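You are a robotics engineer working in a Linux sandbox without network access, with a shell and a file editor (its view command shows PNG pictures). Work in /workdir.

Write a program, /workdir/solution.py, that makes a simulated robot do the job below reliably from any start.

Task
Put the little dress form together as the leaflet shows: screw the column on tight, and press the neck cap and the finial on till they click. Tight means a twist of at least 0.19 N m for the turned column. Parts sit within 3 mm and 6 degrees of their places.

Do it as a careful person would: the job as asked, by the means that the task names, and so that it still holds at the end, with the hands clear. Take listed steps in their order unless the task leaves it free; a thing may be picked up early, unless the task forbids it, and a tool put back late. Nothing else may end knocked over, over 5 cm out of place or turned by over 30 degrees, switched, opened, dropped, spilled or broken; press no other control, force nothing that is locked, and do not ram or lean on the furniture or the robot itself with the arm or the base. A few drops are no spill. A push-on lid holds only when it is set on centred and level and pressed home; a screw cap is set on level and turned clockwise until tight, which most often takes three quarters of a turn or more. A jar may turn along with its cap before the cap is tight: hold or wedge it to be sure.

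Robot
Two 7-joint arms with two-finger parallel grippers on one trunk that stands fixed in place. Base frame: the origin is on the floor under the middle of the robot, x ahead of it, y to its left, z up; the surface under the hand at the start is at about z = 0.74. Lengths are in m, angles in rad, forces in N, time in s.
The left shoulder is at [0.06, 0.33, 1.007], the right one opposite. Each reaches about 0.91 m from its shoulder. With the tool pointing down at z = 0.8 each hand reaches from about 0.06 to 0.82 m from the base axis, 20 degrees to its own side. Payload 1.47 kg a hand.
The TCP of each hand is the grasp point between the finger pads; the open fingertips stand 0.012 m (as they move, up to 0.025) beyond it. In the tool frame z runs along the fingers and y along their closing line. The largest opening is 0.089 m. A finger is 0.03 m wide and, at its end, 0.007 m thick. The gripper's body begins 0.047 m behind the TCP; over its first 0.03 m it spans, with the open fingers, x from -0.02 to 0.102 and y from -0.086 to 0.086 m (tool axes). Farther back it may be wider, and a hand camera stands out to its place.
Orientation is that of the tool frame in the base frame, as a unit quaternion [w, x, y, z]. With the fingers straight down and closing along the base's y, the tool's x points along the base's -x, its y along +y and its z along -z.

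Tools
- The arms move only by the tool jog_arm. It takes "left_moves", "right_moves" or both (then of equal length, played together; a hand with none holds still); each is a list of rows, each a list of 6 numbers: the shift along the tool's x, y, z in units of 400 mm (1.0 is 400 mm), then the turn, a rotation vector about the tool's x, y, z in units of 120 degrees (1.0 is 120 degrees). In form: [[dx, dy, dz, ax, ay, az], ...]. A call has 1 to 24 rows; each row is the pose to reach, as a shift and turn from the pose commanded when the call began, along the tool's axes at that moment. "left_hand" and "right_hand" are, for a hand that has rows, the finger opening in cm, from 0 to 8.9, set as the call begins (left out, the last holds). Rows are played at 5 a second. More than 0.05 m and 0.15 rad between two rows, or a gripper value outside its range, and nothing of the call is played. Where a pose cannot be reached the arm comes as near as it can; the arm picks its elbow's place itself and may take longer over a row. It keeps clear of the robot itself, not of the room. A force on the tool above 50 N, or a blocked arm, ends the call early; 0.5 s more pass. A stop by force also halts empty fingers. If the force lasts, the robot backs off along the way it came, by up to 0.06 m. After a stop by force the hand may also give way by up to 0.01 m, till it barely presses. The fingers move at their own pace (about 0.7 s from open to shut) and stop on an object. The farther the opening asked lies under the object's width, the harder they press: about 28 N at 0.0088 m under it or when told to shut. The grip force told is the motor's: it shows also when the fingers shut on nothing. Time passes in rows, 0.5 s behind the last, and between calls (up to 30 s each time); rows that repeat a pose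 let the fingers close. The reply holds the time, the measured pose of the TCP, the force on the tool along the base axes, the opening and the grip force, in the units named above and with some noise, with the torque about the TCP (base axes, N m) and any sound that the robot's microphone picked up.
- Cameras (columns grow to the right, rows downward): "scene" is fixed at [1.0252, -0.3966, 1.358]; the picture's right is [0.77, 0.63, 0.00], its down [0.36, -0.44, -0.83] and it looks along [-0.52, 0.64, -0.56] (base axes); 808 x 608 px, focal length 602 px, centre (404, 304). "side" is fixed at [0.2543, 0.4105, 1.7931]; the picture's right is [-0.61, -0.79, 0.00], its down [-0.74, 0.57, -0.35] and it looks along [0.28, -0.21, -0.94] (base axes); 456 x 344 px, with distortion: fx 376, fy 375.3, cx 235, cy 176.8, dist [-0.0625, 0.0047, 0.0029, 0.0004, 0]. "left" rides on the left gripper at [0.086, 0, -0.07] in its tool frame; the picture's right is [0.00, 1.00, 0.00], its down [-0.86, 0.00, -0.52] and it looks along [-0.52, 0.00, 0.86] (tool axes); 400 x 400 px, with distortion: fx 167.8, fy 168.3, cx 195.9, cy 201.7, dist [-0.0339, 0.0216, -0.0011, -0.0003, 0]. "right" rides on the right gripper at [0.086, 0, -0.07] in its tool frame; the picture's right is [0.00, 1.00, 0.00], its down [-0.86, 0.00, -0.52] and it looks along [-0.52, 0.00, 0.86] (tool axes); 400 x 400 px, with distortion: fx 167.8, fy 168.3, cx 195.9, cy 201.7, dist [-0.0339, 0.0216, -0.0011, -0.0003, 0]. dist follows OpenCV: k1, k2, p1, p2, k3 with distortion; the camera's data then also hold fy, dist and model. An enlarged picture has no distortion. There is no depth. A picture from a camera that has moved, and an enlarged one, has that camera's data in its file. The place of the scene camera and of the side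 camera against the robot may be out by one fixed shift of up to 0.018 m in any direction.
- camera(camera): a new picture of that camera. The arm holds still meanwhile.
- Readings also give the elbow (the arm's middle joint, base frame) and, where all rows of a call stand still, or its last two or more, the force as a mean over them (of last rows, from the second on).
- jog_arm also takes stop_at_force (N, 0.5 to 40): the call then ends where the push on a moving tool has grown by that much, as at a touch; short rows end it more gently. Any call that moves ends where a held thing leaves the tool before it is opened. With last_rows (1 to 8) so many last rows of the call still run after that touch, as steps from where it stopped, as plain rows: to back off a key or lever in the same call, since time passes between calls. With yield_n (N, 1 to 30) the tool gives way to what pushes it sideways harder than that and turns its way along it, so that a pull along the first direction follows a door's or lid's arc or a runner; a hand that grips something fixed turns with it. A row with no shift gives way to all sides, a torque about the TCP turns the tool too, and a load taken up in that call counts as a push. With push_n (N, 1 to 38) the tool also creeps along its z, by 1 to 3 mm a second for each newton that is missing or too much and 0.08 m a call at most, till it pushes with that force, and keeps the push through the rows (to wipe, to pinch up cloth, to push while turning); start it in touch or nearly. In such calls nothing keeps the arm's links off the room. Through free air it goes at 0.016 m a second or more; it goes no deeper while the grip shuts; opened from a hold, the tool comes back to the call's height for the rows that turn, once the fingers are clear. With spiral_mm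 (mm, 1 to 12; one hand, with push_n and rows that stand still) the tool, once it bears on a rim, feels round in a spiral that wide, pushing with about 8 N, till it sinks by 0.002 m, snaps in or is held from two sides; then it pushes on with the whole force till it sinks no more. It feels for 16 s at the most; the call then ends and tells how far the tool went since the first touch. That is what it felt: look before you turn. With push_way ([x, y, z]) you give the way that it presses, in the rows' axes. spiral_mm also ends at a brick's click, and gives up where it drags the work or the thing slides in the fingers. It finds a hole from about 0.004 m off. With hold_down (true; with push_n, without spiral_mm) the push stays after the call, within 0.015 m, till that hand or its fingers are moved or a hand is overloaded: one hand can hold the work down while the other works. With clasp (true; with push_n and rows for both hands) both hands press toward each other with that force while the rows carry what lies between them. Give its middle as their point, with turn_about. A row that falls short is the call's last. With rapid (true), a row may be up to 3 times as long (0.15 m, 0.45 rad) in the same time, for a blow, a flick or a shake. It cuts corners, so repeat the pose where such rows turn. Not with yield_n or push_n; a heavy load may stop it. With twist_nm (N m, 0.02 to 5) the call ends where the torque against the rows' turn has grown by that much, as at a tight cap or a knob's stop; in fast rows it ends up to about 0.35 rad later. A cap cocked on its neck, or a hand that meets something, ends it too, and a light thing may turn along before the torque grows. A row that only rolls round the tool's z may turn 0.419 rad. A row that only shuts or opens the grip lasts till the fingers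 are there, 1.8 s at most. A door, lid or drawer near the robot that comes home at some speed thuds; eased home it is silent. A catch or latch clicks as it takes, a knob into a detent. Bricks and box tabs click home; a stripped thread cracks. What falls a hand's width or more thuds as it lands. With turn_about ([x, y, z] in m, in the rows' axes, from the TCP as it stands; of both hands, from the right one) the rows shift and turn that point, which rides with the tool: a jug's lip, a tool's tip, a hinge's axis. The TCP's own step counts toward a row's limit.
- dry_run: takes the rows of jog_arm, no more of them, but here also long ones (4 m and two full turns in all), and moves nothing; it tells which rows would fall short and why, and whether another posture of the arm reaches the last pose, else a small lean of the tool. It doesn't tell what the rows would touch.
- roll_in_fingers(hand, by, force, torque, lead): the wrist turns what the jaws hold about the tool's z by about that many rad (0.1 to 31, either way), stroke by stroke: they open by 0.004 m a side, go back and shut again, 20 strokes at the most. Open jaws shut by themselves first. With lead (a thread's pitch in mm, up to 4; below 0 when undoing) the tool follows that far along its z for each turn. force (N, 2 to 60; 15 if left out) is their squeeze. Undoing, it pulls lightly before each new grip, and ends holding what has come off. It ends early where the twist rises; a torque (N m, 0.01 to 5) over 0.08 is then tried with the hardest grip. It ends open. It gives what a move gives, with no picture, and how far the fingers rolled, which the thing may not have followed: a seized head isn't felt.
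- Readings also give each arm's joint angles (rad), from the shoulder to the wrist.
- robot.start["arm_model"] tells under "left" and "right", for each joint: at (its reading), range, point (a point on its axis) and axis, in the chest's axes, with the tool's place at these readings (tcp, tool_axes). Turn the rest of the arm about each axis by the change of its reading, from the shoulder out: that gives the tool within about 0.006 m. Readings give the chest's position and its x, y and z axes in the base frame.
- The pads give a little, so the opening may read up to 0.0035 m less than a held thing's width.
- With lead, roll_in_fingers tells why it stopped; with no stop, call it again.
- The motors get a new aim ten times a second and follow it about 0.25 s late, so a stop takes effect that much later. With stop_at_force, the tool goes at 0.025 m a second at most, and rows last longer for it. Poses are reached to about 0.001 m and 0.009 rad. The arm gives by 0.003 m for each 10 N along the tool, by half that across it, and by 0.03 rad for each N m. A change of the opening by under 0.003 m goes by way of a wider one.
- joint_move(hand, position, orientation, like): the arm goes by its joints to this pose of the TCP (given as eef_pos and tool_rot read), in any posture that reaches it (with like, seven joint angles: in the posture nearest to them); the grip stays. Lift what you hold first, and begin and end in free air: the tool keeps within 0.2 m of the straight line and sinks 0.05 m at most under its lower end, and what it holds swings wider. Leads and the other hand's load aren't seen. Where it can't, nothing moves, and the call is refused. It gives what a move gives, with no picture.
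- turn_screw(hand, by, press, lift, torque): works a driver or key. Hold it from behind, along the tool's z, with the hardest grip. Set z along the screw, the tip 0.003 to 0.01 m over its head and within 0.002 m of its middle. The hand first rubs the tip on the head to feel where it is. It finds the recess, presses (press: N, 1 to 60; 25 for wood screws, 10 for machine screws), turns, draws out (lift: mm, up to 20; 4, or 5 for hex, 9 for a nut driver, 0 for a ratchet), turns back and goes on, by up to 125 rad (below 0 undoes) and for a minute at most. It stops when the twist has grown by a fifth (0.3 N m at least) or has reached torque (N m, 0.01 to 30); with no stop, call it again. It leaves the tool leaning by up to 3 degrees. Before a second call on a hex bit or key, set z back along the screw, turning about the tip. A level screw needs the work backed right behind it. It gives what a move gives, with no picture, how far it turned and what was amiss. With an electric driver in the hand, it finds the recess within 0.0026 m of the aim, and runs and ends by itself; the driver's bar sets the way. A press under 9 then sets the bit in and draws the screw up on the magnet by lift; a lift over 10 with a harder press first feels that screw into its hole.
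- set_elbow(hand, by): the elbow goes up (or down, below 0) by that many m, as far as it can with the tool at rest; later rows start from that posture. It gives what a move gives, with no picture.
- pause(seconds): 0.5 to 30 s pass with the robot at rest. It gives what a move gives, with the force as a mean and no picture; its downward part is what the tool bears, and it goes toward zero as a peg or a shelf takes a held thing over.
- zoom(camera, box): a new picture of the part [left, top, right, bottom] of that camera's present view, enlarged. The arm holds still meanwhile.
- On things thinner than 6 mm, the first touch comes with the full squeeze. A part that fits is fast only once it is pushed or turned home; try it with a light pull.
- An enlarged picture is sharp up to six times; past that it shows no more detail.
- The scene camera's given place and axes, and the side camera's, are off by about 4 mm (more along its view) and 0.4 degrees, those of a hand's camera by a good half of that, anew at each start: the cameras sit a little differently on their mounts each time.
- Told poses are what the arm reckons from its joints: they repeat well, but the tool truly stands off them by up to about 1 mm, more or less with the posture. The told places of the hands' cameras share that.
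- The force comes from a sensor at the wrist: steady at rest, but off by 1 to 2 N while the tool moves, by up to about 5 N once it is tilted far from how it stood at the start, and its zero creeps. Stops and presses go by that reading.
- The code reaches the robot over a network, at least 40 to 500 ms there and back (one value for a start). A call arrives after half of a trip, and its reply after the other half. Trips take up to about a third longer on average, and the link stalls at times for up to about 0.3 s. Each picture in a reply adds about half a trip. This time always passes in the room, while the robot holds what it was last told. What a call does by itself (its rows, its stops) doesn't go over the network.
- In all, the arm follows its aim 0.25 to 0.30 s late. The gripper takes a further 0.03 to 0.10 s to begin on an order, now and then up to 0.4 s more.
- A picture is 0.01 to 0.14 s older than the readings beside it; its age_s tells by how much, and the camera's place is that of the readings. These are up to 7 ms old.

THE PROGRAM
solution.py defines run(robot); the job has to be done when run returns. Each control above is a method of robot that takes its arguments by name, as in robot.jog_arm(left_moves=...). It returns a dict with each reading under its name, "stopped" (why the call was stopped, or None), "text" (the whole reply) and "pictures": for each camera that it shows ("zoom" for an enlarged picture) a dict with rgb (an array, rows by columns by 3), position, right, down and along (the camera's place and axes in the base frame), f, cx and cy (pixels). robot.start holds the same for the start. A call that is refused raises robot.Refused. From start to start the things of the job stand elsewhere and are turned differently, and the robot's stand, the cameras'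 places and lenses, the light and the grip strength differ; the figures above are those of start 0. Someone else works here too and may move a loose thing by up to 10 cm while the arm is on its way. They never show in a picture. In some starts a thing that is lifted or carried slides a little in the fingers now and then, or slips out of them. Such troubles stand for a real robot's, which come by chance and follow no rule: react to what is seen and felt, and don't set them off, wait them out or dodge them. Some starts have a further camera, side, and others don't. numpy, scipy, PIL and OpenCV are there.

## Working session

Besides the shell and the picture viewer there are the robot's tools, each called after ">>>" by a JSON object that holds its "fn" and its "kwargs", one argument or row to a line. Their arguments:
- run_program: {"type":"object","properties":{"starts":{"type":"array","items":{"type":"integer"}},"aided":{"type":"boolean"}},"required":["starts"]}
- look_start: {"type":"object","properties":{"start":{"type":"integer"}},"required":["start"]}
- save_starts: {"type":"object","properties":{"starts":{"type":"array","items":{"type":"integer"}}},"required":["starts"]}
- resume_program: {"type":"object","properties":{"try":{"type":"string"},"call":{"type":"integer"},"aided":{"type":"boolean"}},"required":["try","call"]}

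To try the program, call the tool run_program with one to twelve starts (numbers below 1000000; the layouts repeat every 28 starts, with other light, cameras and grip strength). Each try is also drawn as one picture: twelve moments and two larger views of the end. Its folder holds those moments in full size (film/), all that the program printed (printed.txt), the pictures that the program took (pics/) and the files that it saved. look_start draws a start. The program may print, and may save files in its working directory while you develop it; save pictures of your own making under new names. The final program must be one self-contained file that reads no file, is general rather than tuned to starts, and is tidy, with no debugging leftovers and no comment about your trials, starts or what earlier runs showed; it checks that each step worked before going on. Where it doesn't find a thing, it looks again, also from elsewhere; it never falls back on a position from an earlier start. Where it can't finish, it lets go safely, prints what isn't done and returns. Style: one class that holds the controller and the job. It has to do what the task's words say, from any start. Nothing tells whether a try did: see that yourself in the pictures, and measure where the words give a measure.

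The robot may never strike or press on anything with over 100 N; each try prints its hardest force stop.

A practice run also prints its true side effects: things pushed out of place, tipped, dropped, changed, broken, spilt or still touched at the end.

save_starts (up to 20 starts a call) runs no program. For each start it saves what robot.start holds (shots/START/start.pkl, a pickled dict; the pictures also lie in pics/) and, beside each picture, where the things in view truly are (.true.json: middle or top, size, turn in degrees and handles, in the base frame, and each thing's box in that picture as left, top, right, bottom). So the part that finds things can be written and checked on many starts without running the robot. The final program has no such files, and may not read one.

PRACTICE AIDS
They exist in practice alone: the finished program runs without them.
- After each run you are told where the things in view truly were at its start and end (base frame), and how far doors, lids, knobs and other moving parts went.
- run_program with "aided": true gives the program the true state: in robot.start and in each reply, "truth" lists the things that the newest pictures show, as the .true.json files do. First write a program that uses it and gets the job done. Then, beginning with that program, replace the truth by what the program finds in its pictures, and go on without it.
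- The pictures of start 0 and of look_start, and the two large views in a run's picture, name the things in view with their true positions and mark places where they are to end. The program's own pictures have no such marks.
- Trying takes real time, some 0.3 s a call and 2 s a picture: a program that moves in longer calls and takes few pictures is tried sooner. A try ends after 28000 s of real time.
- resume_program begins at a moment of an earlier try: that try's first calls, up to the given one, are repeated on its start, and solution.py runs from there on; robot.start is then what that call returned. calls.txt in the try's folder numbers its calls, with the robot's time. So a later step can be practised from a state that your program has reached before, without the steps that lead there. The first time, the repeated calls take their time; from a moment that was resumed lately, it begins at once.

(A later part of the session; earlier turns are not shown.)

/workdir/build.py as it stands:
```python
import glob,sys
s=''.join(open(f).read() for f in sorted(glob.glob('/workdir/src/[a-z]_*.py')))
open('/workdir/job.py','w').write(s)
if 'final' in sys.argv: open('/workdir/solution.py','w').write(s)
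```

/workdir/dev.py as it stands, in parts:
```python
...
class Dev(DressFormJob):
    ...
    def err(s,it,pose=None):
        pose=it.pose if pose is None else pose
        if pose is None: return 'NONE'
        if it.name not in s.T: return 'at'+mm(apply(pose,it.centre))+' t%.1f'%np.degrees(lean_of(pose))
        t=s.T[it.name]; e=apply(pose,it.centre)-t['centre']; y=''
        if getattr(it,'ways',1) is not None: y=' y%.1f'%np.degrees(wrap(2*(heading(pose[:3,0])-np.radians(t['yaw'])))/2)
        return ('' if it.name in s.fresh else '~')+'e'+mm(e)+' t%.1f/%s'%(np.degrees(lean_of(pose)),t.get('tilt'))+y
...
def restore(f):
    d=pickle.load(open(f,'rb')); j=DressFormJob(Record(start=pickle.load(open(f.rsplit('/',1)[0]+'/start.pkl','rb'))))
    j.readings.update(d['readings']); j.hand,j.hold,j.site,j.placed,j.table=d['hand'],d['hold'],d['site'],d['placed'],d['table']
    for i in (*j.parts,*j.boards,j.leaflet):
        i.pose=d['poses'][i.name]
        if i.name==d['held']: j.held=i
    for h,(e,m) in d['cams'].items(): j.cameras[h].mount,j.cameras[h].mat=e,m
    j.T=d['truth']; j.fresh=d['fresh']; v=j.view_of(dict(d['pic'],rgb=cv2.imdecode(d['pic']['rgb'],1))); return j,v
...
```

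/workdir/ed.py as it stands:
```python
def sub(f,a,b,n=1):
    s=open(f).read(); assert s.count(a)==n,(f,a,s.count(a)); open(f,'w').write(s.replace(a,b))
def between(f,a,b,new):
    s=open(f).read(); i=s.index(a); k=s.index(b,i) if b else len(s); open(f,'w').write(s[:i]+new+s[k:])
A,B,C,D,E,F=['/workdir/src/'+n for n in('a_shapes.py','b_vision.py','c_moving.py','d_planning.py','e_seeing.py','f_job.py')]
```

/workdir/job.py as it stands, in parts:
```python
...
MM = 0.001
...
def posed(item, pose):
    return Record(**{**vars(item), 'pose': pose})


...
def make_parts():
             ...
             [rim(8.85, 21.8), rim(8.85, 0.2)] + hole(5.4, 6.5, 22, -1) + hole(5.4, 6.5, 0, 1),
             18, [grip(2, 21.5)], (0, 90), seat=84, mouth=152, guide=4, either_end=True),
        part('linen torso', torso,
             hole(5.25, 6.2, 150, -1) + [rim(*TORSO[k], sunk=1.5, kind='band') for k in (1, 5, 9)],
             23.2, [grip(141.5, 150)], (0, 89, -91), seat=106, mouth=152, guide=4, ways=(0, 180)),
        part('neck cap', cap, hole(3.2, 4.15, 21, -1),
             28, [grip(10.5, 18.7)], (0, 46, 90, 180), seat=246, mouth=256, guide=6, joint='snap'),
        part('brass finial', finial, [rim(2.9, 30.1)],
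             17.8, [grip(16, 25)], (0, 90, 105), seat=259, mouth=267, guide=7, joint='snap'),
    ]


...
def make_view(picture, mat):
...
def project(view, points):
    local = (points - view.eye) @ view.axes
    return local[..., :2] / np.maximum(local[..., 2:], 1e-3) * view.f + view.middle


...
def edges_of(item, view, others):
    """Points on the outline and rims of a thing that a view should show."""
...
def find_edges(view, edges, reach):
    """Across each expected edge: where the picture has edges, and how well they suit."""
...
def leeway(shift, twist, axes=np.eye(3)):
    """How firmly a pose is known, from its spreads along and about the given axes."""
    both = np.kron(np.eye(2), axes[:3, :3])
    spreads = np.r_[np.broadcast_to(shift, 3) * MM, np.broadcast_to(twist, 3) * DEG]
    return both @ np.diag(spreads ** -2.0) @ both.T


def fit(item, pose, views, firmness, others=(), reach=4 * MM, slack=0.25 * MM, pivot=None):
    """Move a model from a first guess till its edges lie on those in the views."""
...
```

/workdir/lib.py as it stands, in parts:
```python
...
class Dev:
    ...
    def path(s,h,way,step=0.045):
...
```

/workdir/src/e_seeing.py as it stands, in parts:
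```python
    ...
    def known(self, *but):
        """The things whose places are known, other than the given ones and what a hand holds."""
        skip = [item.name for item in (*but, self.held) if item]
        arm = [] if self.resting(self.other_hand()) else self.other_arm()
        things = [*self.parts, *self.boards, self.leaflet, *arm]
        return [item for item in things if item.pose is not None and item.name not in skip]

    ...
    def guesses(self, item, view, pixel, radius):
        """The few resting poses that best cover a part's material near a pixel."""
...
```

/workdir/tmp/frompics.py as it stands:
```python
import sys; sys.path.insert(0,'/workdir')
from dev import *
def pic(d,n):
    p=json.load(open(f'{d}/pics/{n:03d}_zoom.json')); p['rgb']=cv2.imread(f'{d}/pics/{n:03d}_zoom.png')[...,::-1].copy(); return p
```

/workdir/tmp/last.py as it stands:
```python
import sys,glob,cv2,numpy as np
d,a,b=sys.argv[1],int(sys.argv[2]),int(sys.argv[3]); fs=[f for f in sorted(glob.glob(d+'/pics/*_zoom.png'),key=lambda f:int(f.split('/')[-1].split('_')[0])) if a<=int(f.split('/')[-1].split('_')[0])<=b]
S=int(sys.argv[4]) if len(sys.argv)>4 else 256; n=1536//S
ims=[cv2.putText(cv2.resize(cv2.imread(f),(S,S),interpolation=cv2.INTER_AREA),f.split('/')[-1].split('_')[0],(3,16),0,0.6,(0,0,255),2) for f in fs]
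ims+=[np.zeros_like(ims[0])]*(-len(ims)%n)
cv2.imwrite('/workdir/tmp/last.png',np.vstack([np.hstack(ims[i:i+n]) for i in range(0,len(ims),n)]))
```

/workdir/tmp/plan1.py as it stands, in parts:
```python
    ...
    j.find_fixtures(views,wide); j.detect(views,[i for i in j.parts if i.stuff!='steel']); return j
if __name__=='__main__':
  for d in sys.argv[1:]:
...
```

```bash
cd /workdir && export OMP_NUM_THREADS=1; cat > tmp/f17b.py <<'EOF'
import sys; sys.path.insert(0,'/workdir/tmp')
from frompics import *
import glob
j,v=restore(sorted(glob.glob('runs/029_start17/s43*_approach.pkl'))[0]); it=j.parts[8]; j.T={}; it.pose=None
V={n:make_view(pic('runs/027_start17',n),j.cameras['right'].mat) for n in (517,520,523,540,544)}
for vs in ((520,523),(540,544)):
  for lean in (77,90,105,115,125,137.5):
    it.rests=np.array([lean*DEG]); v=V[vs[0]]
    gs=j.guesses(it,v,v.size/2,12*MM)
    if not gs: print(vs,lean,'none'); continue
    r=fit(it,gs[0].pose,[V[k] for k in vs],leeway((5,5,3),(0.2,0.2,10)),reach=2*MM); r2=fit(it,r.pose,[V[k] for k in vs],leeway((5,5,3),10),reach=2*MM)
    print(vs,lean,'%.2f'%gs[0].overlap,'%.2f'%r.score,j.err(it,r.pose),'%.2f'%r2.score,j.err(it,r2.pose))
EOF
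python tmp/f17b.py; grep -h "brafin.*t[0-9.]*/[1-9]" runs/*/log.txt | cut -c1-120 | head; grep -h "found e" runs/*/log.txt | grep -o "/[0-9]*" | sort | uniq -c
```

```text
(520, 523) 77 0.87 0.80 at[799.4 -284.3 748.1] t77.0 0.80 at[799.4 -284.4 748.1] t77.4
(520, 523) 90 0.86 0.64 at[799.6 -284.5 748.1] t90.0 0.79 at[799.4 -284.4 748.0] t78.1
(520, 523) 105 0.85 0.61 at[799.9 -283.8 750.6] t105.0 0.61 at[799.9 -283.8 750.6] t104.4
(520, 523) 115 0.86 0.60 at[799.9 -283.5 751.2] t115.0 0.60 at[799.9 -283.6 751.0] t107.9
(520, 523) 125 0.85 0.51 at[798.9 -283.6 751.5] t125.0 0.60 at[799.1 -284.1 750.8] t116.7
(520, 523) 137.5 0.85 0.46 at[798.7 -283.3 752.9] t137.5 0.48 at[798.9 -283.5 752.2] t132.0
(540, 544) 77 0.92 0.57 at[809.3 -284.4 746.0] t77.0 0.57 at[809.4 -284.5 746.4] t79.4
(540, 544) 90 0.91 0.49 at[809.3 -284.6 749.0] t90.0 0.57 at[809.4 -284.5 746.7] t80.5
(540, 544) 105 0.92 0.44 at[809.2 -284.6 751.8] t105.0 0.44 at[809.2 -284.6 751.1] t99.9
(540, 544) 115 0.92 0.44 at[808.9 -284.1 751.4] t115.0 0.45 at[808.8 -284.0 750.8] t116.7
(540, 544) 125 0.90 0.42 at[808.7 -284.0 752.0] t125.0 0.45 at[808.7 -284.0 751.2] t118.8
(540, 544) 137.5 0.86 0.34 at[808.4 -283.6 753.6] t137.5 0.41 at[808.7 -284.0 752.2] t127.1
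376 t748   recognise brafin e[67.8 -30.4 7.1] t0.0/78 []
385 t763   recognise brafin e[0.0 -0.2 -1.5] t79.9/78 ['0.84/90', '0.81/0', '0.81/0']
487 t807   recognise brafin e[18.2 -71.1 5.7] t0.0/90 []
496 t824   recognise brafin e[0.8 -0.6 -0.8] t90.0/90 ['0.89/90', '0.84/90', '0.77/0']
499 t936   recognise brafin e[-0.3 -0.1 -0.7] t90.0/85 ['0.90/90', '0.87/90', '0.76/0']
     69 /0
      6 /180
      1 /2
      1 /3
      1 /44
      1 /78
      1 /85
      1 /9
     25 /90
      1 /91
      1 /99
```

```bash
cd /workdir && python - <<'EOF'
from ed import *
sub(A,"(0, 90, 105), seat=259","(0, 77, 90), seat=259")
EOF
python build.py; python tmp/last.py runs/027_start14 170 480 192
```

```text
(no output)
```

View /workdir/tmp/last.png

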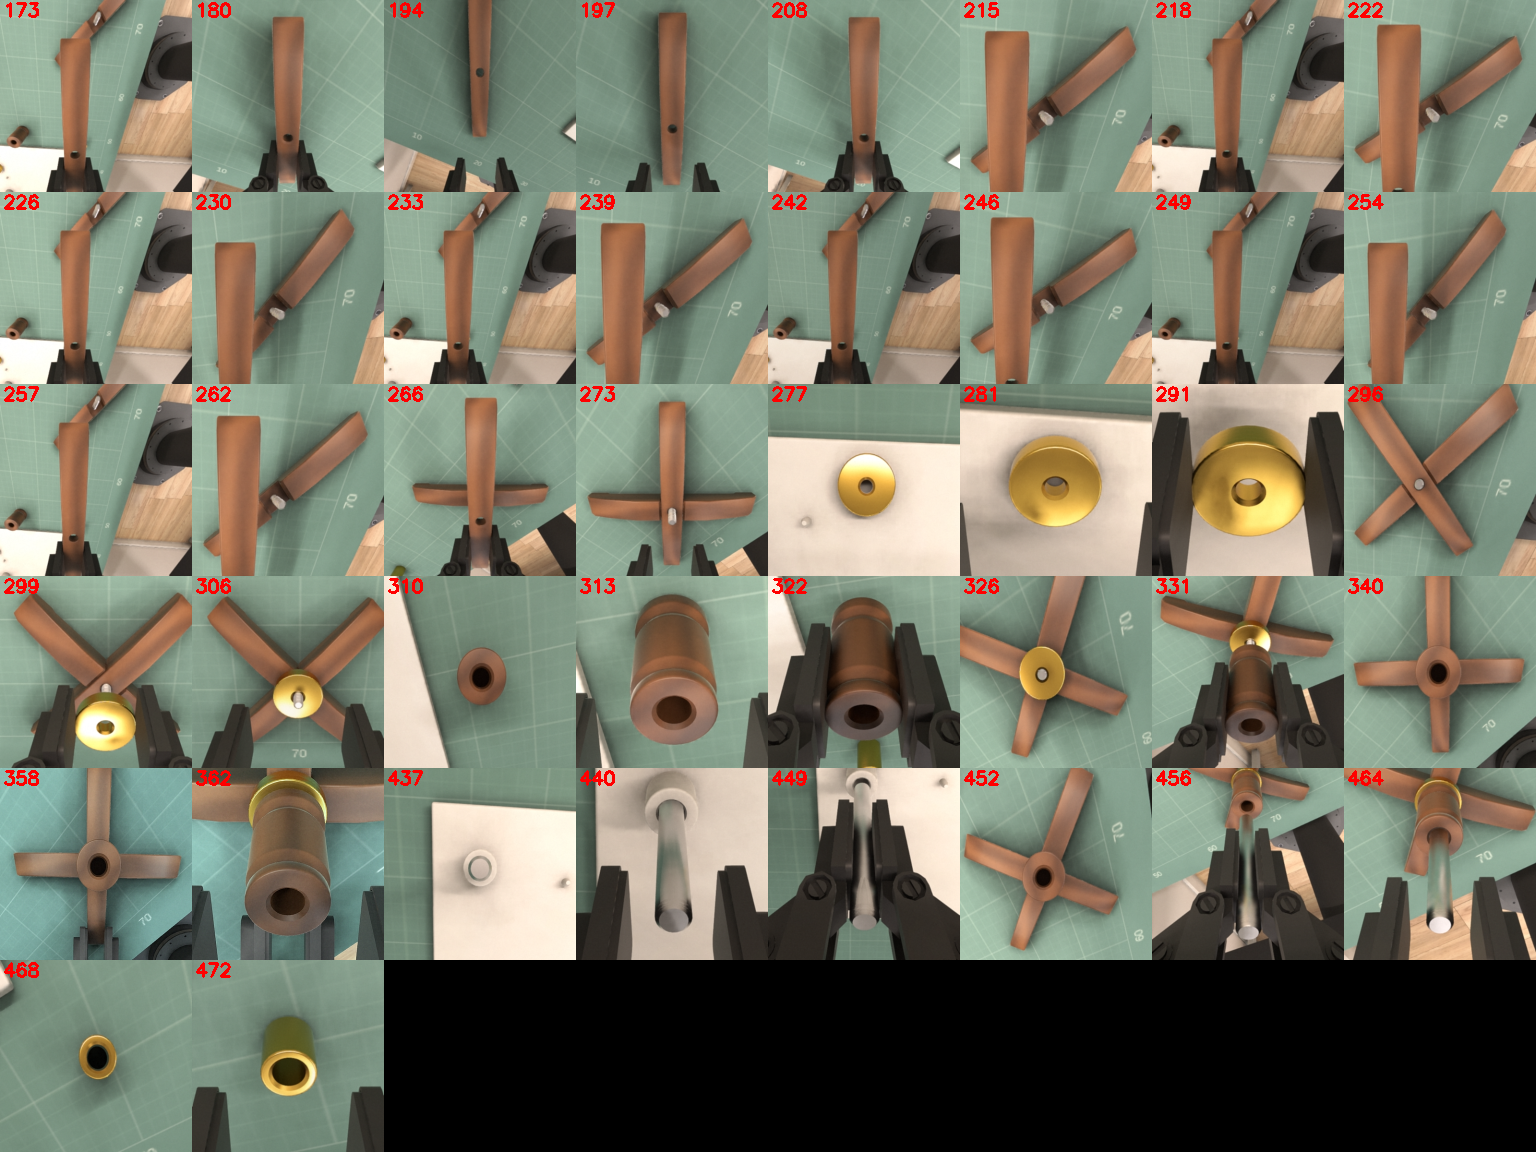

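```bash
cd /workdir && export OMP_NUM_THREADS=1; sed -n 20,48p runs/029_start14/log.txt | cut -c1-150 | grep -v joints; ls runs/029_start14/s0[5-9]* runs/029_start14/s1[0-2]* | xargs -n1 basename | tr '\n' ' '; python tmp/last.py runs/027_start14 95 172 192
```

```text
52 t60    stapar ~e[0.1 0.8 -0.4] t0.0/0 y0.6
52 t60    torboa ~e[-0.8 1.0 -1.3] t0.0/0 y-0.2
52 t60    leaflet at[945.4 415.6 872.7] t0.0
52 t60   holder cross foot left c4.2 tilt60 camz0.87 tip [55.5 0.0 17.2] cpu8
52 t60 site [0.56  0.028] 45 []
52 t60 plan stufoo left seat c1.2 tilt0 roll59 tip [-30.0 -0.0 6.0] cpu0
56 t90   recognise stufoo e[0.3 1.0 -0.3] t0.1/0 y-0.2 ['0.85/0', '0.71/0']
56 t90 plan stufoo left seat c1.2 tilt0 roll59 tip [-30.0 0.0 6.0] cpu0
60 t94   confirm True e[0.4 1.1 -0.4] t0.2/0 y-0.2 sc0.86
70 t106   hold w17.9 f28 d [0.2 0.1 0.0] r0.5 e[0.6 0.4 0.2] t0.6/0 y-0.1 sc0.82
73 t109   hold w17.9 f28 d [0.1 -0.1 0.1] r0.3 e[1.2 0.9 -0.2] t0.4/1 y0.2 sc0.84
80 t117   seated stufoo e[0.5 1.1 -0.3] t0.3/0 y-0.2 z [0.74, 0.781]
80 t117 plan crofoo left seat c1.0 tilt0 roll56 tip [-30.0 0.0 6.0] cpu0
84 t122   recognise crofoo e[0.3 0.5 0.0] t4.6/5 y0.1 ['0.83/0', '0.88/0']
84 t122 plan crofoo left seat c1.1 tilt5 roll56 tip [-30.0 -0.0 6.0] cpu0
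87 t126   confirm True e[0.3 0.6 0.1] t3.8/5 y0.1 sc0.90
96 t136   hold w17.9 f28 d [-0.4 0.1 -0.1] r0.3 e[0.6 -0.0 0.3] t3.6/3 y-0.0 sc0.86
100 t144   foot False d [0.0 0.0 0.0] e[0.5 1.1 -0.3] t0.3/0 y-0.2 sc0.49
107 t152   foot True d [-0.1 0.9 -0.1] e[0.6 1.1 -0.3] t0.3/0 y-0.1 sc0.52
110 t156   hold w17.9 f28 d [0.0 -0.0 0.1] r0.2 e[0.5 0.6 -0.1] t0.3/1 y-0.0 sc0.85
110 t156   foot True d [0.0 0.1 0.1] e[0.6 1.2 -0.2] t0.3/0 y-0.0 sc0.66
114 t163   feel 4 True above0.6 off [0.1 0.0] F [ 0.6 -0.2  0.6]
117 t166   guide stufoo True d [0.1 0.1 -0.1] e[0.7 0.2 -0.3] t0.3/0 y0.0 sc0.63
117 t166   seated crofoo e[0.7 0.5 0.5] t0.1/0 y-0.1 z [0.74, 0.763]
117 t166 plan braros left seat c3.9 tilt7 roll-4 tip [-10.0 0.0 4.8] cpu1
121 t173   recognise braros e[-0.5 0.8 -0.0] t0.0/0 ['0.78/0', '0.77/0', '0.72/25']
121 t173 plan braros left seat c3.9 tilt0 roll-34 tip [10.0 0.0 3.5] cpu0
125 t178   confirm True e[-0.4 0.8 0.4] t0.0/0 sc0.82
s052_overview.pkl s056_approach.pkl s060_approach.pkl s070_check_hold.pkl s073_check_hold.pkl s080_check_seated.pkl s084_approach.pkl s087_approach.pkl s096_check_hold.pkl s100_find_stand.pkl s103_find_stand.pkl s107_find_stand.pkl s110_line_up.pkl s117_check_seated.pkl s121_approach.pkl s125_approach.pkl 
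```

View /workdir/tmp/last.png

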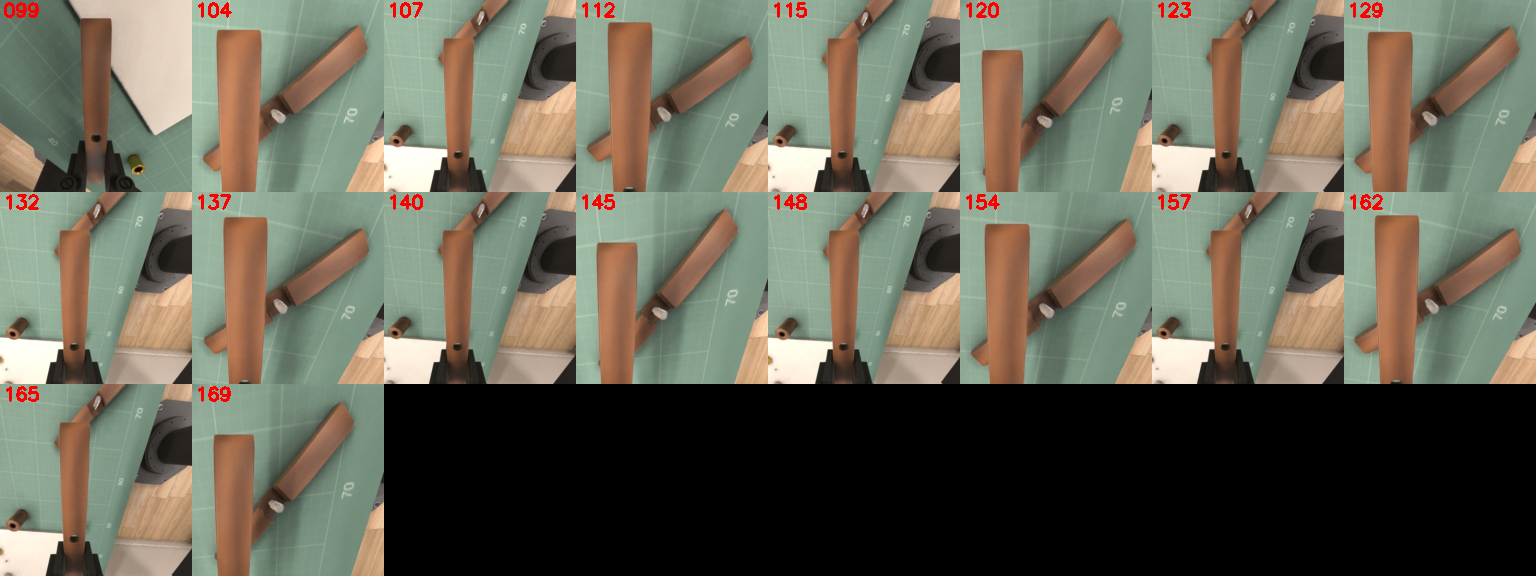

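```bash
cd /workdir && export OMP_NUM_THREADS=1; cat > tmp/edges.py <<'EOF'
import sys; sys.path.insert(0,'/workdir')
from dev import *
def draw(j,v,it,pose,S=700):
    e=edges_of(posed(it,pose),v,j.known(it)); place,worth,pixel=find_edges(v,e,1.5*MM)
    sup=(worth*np.exp(-0.5*(place/(1.5*np.hypot(0.25*MM,0.6*pixel)))**2)).max(1); k=S/v.size[0]
    im=cv2.resize(v.rgb[...,::-1].copy(),(S,S))
    for p,s in zip(project(v,e.spots),sup): cv2.circle(im,tuple(np.int32((p+0.5)*k)),2,(0,int(255*s),int(255*(1-s))),-1)
    print({st:(int((e.stuff==st).sum()),round(float(sup[e.stuff==st].mean()),2)) for st in set(e.stuff)},'pixel',pixel)
    return im
if __name__=='__main__':
    j,v=restore(sys.argv[1]); it=j.parts[int(sys.argv[2])]
    r=fit(it,it.pose,[v],leeway((3,3,0.4),(0.05,0.05,3)),j.known(),5*MM); print(r.score,r.merit,r.seen,j.err(it,r.pose),j.err(it))
    cv2.imwrite('tmp/edges.png',np.hstack([draw(j,v,it,r.pose),cv2.resize(np.uint8(np.dstack([v.like['wood']]*3)*255),(700,700))]))
EOF
python tmp/edges.py runs/029_start14/s100_find_stand.pkl 0; grep -h " foot \(True\|False\)" runs/02[4-9]*/log.txt | grep -o "sc[0-9.]*" | sort | uniq -c | awk '{printf "%s:%s ",$2,$1}'
```

```text
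0.4405529737131367 0.5178141295508881 0.8111587982832618 e[0.1 1.7 -0.3] t0.3/0 y1.2 e[0.5 1.1 -0.3] t0.3/0 y-0.2
{np.str_('wood'): (142, 0.43), np.str_('steel'): (17, 0.59), np.str_('rim'): (30, 0.44)} pixel 0.0004524221947897959
sc0.01:1 sc0.02:1 sc0.18:1 sc0.20:1 sc0.35:1 sc0.42:1 sc0.46:2 sc0.47:1 sc0.49:3 sc0.50:3 sc0.51:2 sc0.52:2 sc0.53:2 sc0.54:4 sc0.55:1 sc0.56:5 sc0.58:1 sc0.59:6 sc0.60:2 sc0.61:1 sc0.62:3 sc0.64:2 sc0.65:1 sc0.66:4 sc0.68:2 sc0.69:5 sc0.70:2 sc0.71:3 sc0.72:4 sc0.73:3 sc0.74:1 sc0.77:1 sc0.78:1 sc0.79:1 sc0.80:1 sc0.81:1 sc0.82:1 sc0.83:3 sc0.84:3 sc0.85:15 sc0.86:9 sc0.87:13 sc0.88:11 sc0.89:9 sc0.90:5 sc0.91:22 sc0.92:24 sc0.93:19 sc0.94:11 sc0.95:3 
```

View /workdir/tmp/edges.png

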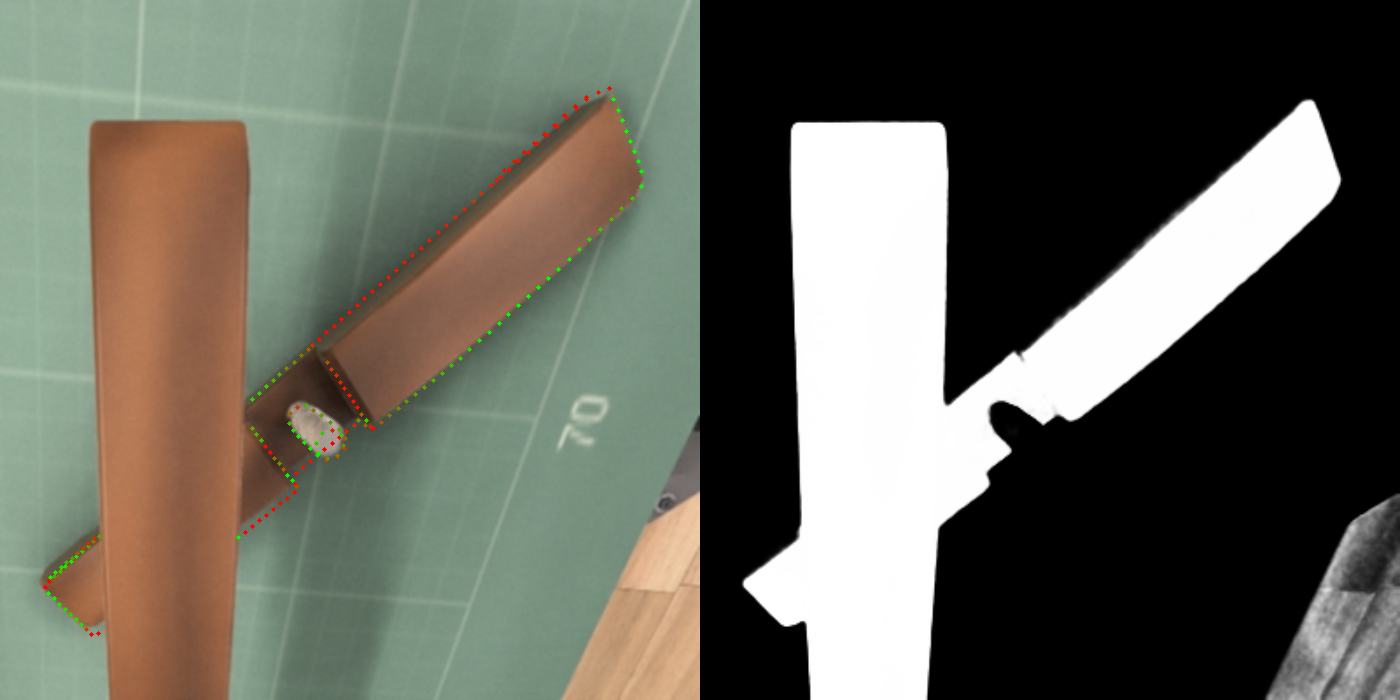

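```bash
cd /workdir && wc -l src/*.py && grep -n "def find_foot" -A60 src/e_seeing.py src/b_vision.py | head -150
```

```text
   331 src/a_shapes.py
   512 src/b_vision.py
   204 src/c_moving.py
   310 src/d_planning.py
   365 src/e_seeing.py
   487 src/f_job.py
  2209 total
src/e_seeing.py:337:    def find_foot(self, views, reach=5 * MM):
src/e_seeing.py-338-        """Fit the studded foot and move the whole stand with it; tells whether it was there."""
src/e_seeing.py-339-        foot = self.parts[0]
src/e_seeing.py-340-        result = fit(foot, foot.pose, views, leeway((3, 3, 0.4), (0.05, 0.05, 3)), self.known(), reach)
src/e_seeing.py-341-        if result.score > 0.45:
src/e_seeing.py-342-            self.move_stand(result.pose)
src/e_seeing.py-343-        return result.score > 0.45
src/e_seeing.py-344-
src/e_seeing.py-345-    def move_stand(self, pose):
src/e_seeing.py-346-        change = pose @ inverse(self.parts[0].pose)
src/e_seeing.py-347-        for item in self.parts[:self.placed]:
src/e_seeing.py-348-            item.pose = change @ item.pose
src/e_seeing.py-349-        self.site = pose
src/e_seeing.py-350-
src/e_seeing.py-351-    def find_guide(self, guide, views):
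src/e_seeing.py-352-        firmness = leeway((1.5, 1.5, 0.6 if self.tight or not guide.joint else 2), (0.1, 0.1, 2))
src/e_seeing.py-353-        result = fit(guide, guide.pose, views, firmness, self.known(), 3 * MM, pivot=Z * guide.high[2])
src/e_seeing.py-354-        if result.score > 0.35:
src/e_seeing.py-355-            guide.pose = result.pose
src/e_seeing.py-356-        return result.score > 0.35
src/e_seeing.py-357-
src/e_seeing.py-358-    def find_feet_again(self, view, radius):
src/e_seeing.py-359-        """Move the stand to where a wide view shows its feet."""
src/e_seeing.py-360-        foot = self.parts[0]
src/e_seeing.py-361-        poses = [spun(foot.pose, angle) for angle in np.arange(-40, 41, 5) * DEG]
src/e_seeing.py-362-        others = self.known(*self.boards, *self.parts[:self.placed])
src/e_seeing.py-363-        found = match(self.cross if self.placed > 1 else foot, poses, view, others, radius)
src/e_seeing.py-364-        if found[0].overlap > 0.3:
src/e_seeing.py-365-            self.move_stand(found[0].pose)
```

```bash
cd /workdir && grep -n "def " src/*.py && cat ed.py
```

```text
src/a_shapes.py:29:def frame(place=(0, 0, 0), axes=np.eye(3)):
src/a_shapes.py:35:def turn(vector):
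src/a_shapes.py:39:def turn_of(axes):
src/a_shapes.py:43:def apply(pose, points):
src/a_shapes.py:47:def inverse(poses):
src/a_shapes.py:51:def shifted(pose, by):
src/a_shapes.py:55:def turned(pose, vector, pivot):
src/a_shapes.py:60:def spun(pose, angle):
src/a_shapes.py:65:def length(vectors):
src/a_shapes.py:69:def unit(vectors):
src/a_shapes.py:73:def wrap(angle):
src/a_shapes.py:77:def heading(vectors):
src/a_shapes.py:81:def ramp(value, start, end):
src/a_shapes.py:85:def swing(start, goal):
src/a_shapes.py:93:def piece(stuff, points):
src/a_shapes.py:99:def block(stuff, xs, ys, zs):
src/a_shapes.py:103:def ring(radius, z, depth=None, ahead=0, at=(0, 0)):
src/a_shapes.py:112:def lathe(stuff, *profile, at=(0, 0)):
src/a_shapes.py:116:def rim(*section, sunk=0.4, kind='rim', at=(0, 0)):
src/a_shapes.py:122:def creases(xs, z):
src/a_shapes.py:128:def hole(bore, mouth, face, inward):
src/a_shapes.py:133:def slab(*outline):
src/a_shapes.py:141:def foot(bridge):
src/a_shapes.py:148:def thing(name, pieces, rims=(), **facts):
src/a_shapes.py:158:def posed(item, pose):
src/a_shapes.py:162:def outside(item, points):
src/a_shapes.py:167:def skinned(item, pieces=None):
src/a_shapes.py:192:def grip(low, high, out=0):
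src/a_shapes.py:197:def part(name, pieces, rims, width, grips, rests, seat, mouth, guide, ways=None, either_end=False, joint=None):
src/a_shapes.py:206:def make_parts():
src/a_shapes.py:244:def make_cross(studded, crossing):
src/a_shapes.py:254:def make_board(name, wide, deep, tubes):
src/a_shapes.py:262:def make_boards():
src/a_shapes.py:267:def make_leaflet():
src/a_shapes.py:276:def finger_reach(width):
src/a_shapes.py:282:def make_fingers(width):
src/a_shapes.py:294:def make_hand(width):
src/a_shapes.py:318:def make_body(width):
src/a_shapes.py:325:def make_forearm():
src/a_shapes.py:330:def make_arm(tool, width, wrist, elbow):
src/b_vision.py:22:def tint_of(rgb):
src/b_vision.py:27:def mat_tint(rgb):
src/b_vision.py:34:def stitch(tiles):
src/b_vision.py:47:def make_view(picture, mat):
src/b_vision.py:76:def likeness(view, stuff):
src/b_vision.py:88:def project(view, points):
src/b_vision.py:93:def in_picture(view, pixels, margin=2):
src/b_vision.py:97:def share_in(view, item):
src/b_vision.py:101:def on_level(view, pixels, height):
src/b_vision.py:108:def sample(image, pixels):
src/b_vision.py:112:def silhouette(polygons, corner, size, scale=1.0):
src/b_vision.py:120:def covered(view, things):
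src/b_vision.py:125:def hidden(eye, points, things):
src/b_vision.py:140:def edges_of(item, view, others):
src/b_vision.py:183:def find_edges(view, edges, reach):
src/b_vision.py:212:def leeway(shift, twist, axes=np.eye(3)):
src/b_vision.py:219:def fit(item, pose, views, firmness, others=(), reach=4 * MM, slack=0.25 * MM, pivot=None):
src/b_vision.py:250:def match(item, poses, view, others, radius):
src/b_vision.py:274:def blobs(view, stuff, others, table):
src/b_vision.py:289:def mat_map(views):
src/b_vision.py:298:def extent_of(views):
src/b_vision.py:304:def find_patch(mat, low, high, yaws, open_behind=False):
src/b_vision.py:320:def apart(item, first, second):
src/b_vision.py:329:def lean_of(pose):
src/b_vision.py:333:def middle_of(item):
src/b_vision.py:337:def cell_of(points):
src/b_vision.py:356:def aimed(place, yaw, lean=(0, 0)):
src/b_vision.py:361:def yaw_of(tools):
src/b_vision.py:366:def backed(tool, by):
src/b_vision.py:370:def wrist_of(tools, shoulder):
src/b_vision.py:376:def elbow_of(wrist, shoulder):
src/b_vision.py:383:def reckon(arm, angles):
src/b_vision.py:391:def rolled_over(angles):
src/b_vision.py:395:def bent_back(angles):
src/b_vision.py:400:def plain_posture(arm, tool, near):
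src/b_vision.py:402:    def miss(angles):
src/b_vision.py:412:def off_line(points, start, end):
src/b_vision.py:417:def strain(tools, shoulder, leave=0):
src/b_vision.py:429:def between(start, goal, step):
src/b_vision.py:436:def crowding(room, leave=0):
src/b_vision.py:441:def distance_to(model, poses, points):
src/b_vision.py:453:def cloud_of(things):
src/b_vision.py:462:def holds_on(item, pitch, sideways):
src/b_vision.py:481:def is_foot(item):
src/b_vision.py:485:def grasps_on(item, cants):
src/b_vision.py:506:def tipped(item, lean):
src/b_vision.py:511:def cheapest(grasps):
src/c_moving.py:11:    def __init__(self, robot):
src/c_moving.py:38:    def call(self, name, **arguments):
src/c_moving.py:47:    def read(self, name, hand=None):
src/c_moving.py:50:    def tool(self, hand=None):
src/c_moving.py:54:    def opening(self):
src/c_moving.py:57:    def other_hand(self):
src/c_moving.py:60:    def stance(self, tool=None):
src/c_moving.py:67:    def send(self, steps, width=None, **options):
src/c_moving.py:76:    def mind_load(self):
src/c_moving.py:84:    def jog(self, poses, width=None, **options):
src/c_moving.py:88:    def roll(self, by, step=0.4, **options):
src/c_moving.py:93:    def play(self, poses, width=None):
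src/c_moving.py:100:    def plain_way(self, goal):
src/c_moving.py:107:    def go_by_joints(self, goal, posture):
src/c_moving.py:113:    def mind_posture(self):
src/c_moving.py:121:    def sweep(self, poses, width=None):
src/c_moving.py:133:    def line(self, goal, step):
src/c_moving.py:138:    def move(self, goal, step=0.025):
src/c_moving.py:144:    def move_exactly(self, goal):
src/c_moving.py:151:    def feel(self, goal, force, step=2.5 * MM):
src/c_moving.py:156:    def set_fingers(self, width):
src/c_moving.py:159:    def travel(self, goal, width=None):
src/c_moving.py:176:    def rest_of(self, hand):
src/c_moving.py:179:    def resting(self, hand):
src/c_moving.py:182:    def park(self):
src/c_moving.py:185:    def use(self, hand):
src/c_moving.py:192:    def other_hand_at_work(self):
src/c_moving.py:200:    def other_arm(self):
src/d_planning.py:4:    def from_sides(self, points):
src/d_planning.py:8:    def brink(self, place):
src/d_planning.py:12:    def headroom(self, hand, tools, corners):
src/d_planning.py:23:    def room(self, hand, tools, width, points, hold=None):
src/d_planning.py:36:    def drawn_in(self, stance):
src/d_planning.py:45:    def route(self, goal, width, points):
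src/d_planning.py:54:        def effort(way):
src/d_planning.py:73:    def viewpoint(self, point, like, distance):
src/d_planning.py:99:    def placing_strain(self, hand, holds, aim, leave=0):
src/d_planning.py:105:    def placing(self, hand, item, hold, aim, leave=0):
src/d_planning.py:121:    def grasp(self, item, aim, cants=(0,), hands=tuple(SIDES), things=None):
src/d_planning.py:164:    def aim(self, kind, item, poses, rise, costs=0.0):
src/d_planning.py:170:    def seat_of(self, item, yaw):
src/d_planning.py:176:    def sits(self, item):
src/d_planning.py:186:    def aim_at_seat(self, item):
src/d_planning.py:192:    def space(self, things, edges=True):
src/d_planning.py:199:    def trouble(self, item, places, sites):
src/d_planning.py:215:    def lane_widths(self, sites, ways):
src/d_planning.py:227:    def choose_site(self):
src/d_planning.py:263:    def can_steady(self, without):
src/d_planning.py:273:    def aim_aside(self, item, attitudes=None):
src/d_planning.py:299:    def aim_in_air(self, foot, hand):
src/e_seeing.py:4:    def known(self, *but):
src/e_seeing.py:11:    def obstacles(self):
src/e_seeing.py:15:    def lose(self, item):
src/e_seeing.py:19:    def give_up_place(self, item):
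src/e_seeing.py:24:    def floor(self, points, margin=0.0):
src/e_seeing.py:33:    def settled(self, item, axes, spot):
src/e_seeing.py:40:    def along_ray(self, item, axes, view, pixel):
src/e_seeing.py:48:    def guesses(self, item, view, pixel, radius):
src/e_seeing.py:67:    def judge(self, item, guess, views):
src/e_seeing.py:80:    def sightings(self, group, view):
src/e_seeing.py:95:    def cross_check(self, item, result, views):
src/e_seeing.py:104:    def detect(self, views, wanted):
src/e_seeing.py:121:    def find_fixtures(self, views, wide_views):
src/e_seeing.py:149:    def enlarge(self, box):
src/e_seeing.py:154:    def view_of(self, picture):
src/e_seeing.py:161:    def look(self, points, margin):
src/e_seeing.py:176:    def calibrate(self):
src/e_seeing.py:189:    def overview(self, places):
src/e_seeing.py:202:    def hands(self):
src/e_seeing.py:205:    def survey(self):
src/e_seeing.py:215:    def look_toward(self, point, distance, margin):
src/e_seeing.py:221:    def find_among(self, item, poses):
src/e_seeing.py:229:    def sockets(self, item):
src/e_seeing.py:238:    def search(self, item):
src/e_seeing.py:266:    def touch_up(self, view, but):
src/e_seeing.py:274:    def recognise(self, item, view):
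src/e_seeing.py:301:    def confirm(self, item, guesses, views):
src/e_seeing.py:311:    def measure_hold(self, view):
src/e_seeing.py:320:        def attempt(start, swung, reach):
src/e_seeing.py:337:    def find_foot(self, views, reach=5 * MM):
src/e_seeing.py:345:    def move_stand(self, pose):
src/e_seeing.py:351:    def find_guide(self, guide, views):
src/e_seeing.py:358:    def find_feet_again(self, view, radius):
src/f_job.py:4:    def plan(self, item, to_seat):
src/f_job.py:20:    def neighbours(self, item):
src/f_job.py:26:    def plan_or_clear(self, item, to_seat):
src/f_job.py:39:    def make_way(self, other, grasp):
src/f_job.py:48:    def approach(self, item, to_seat):
src/f_job.py:70:    def close_on(self, item, tool):
src/f_job.py:86:    def take(self, grasp):
src/f_job.py:92:    def check_hold(self):
src/f_job.py:95:    def lift(self):
src/f_job.py:103:    def hand_over(self, aim):
src/f_job.py:124:    def goal_for(self, aim):
src/f_job.py:130:    def above(self, goal):
src/f_job.py:133:    def let_go(self, item):
src/f_job.py:138:    def set_down(self, aim):
src/f_job.py:154:    def find_stand(self, guide, like):
src/f_job.py:170:    def line_up(self):
src/f_job.py:191:    def lower(self, goal):
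src/f_job.py:210:    def put_on(self):
src/f_job.py:221:    def check_seated(self, item):
src/f_job.py:238:    def press(self):
src/f_job.py:246:    def straighten(self):
src/f_job.py:254:    def round_column(self, hand, angle=0):
src/f_job.py:259:    def steadying_grasp(self, hands=tuple(SIDES), without=()):
src/f_job.py:271:    def hold_stand(self):
src/f_job.py:288:    def free_sector(self):
src/f_job.py:300:    def stroke(self, end, twists, enough, push):
src/f_job.py:318:    def turn_tight(self, push):
src/f_job.py:338:    def screw(self):
src/f_job.py:349:    def finish(self, again=False):
src/f_job.py:371:    def carry(self, item, to_seat):
src/f_job.py:395:    def start_stand(self):
src/f_job.py:406:    def draw_back(self):
src/f_job.py:412:    def put_down_somehow(self, item):
src/f_job.py:426:    def recover(self):
src/f_job.py:442:    def get_ready(self):
src/f_job.py:451:    def advance(self):
src/f_job.py:468:    def assemble(self):
src/f_job.py:486:def run(robot):
def sub(f,a,b,n=1):
    s=open(f).read(); assert s.count(a)==n,(f,a,s.count(a)); open(f,'w').write(s.replace(a,b))
def between(f,a,b,new):
    s=open(f).read(); i=s.index(a); k=s.index(b,i) if b else len(s); open(f,'w').write(s[:i]+new+s[k:])
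A,B,C,D,E,F=['/workdir/src/'+n for n in('a_shapes.py','b_vision.py','c_moving.py','d_planning.py','e_seeing.py','f_job.py')]
```

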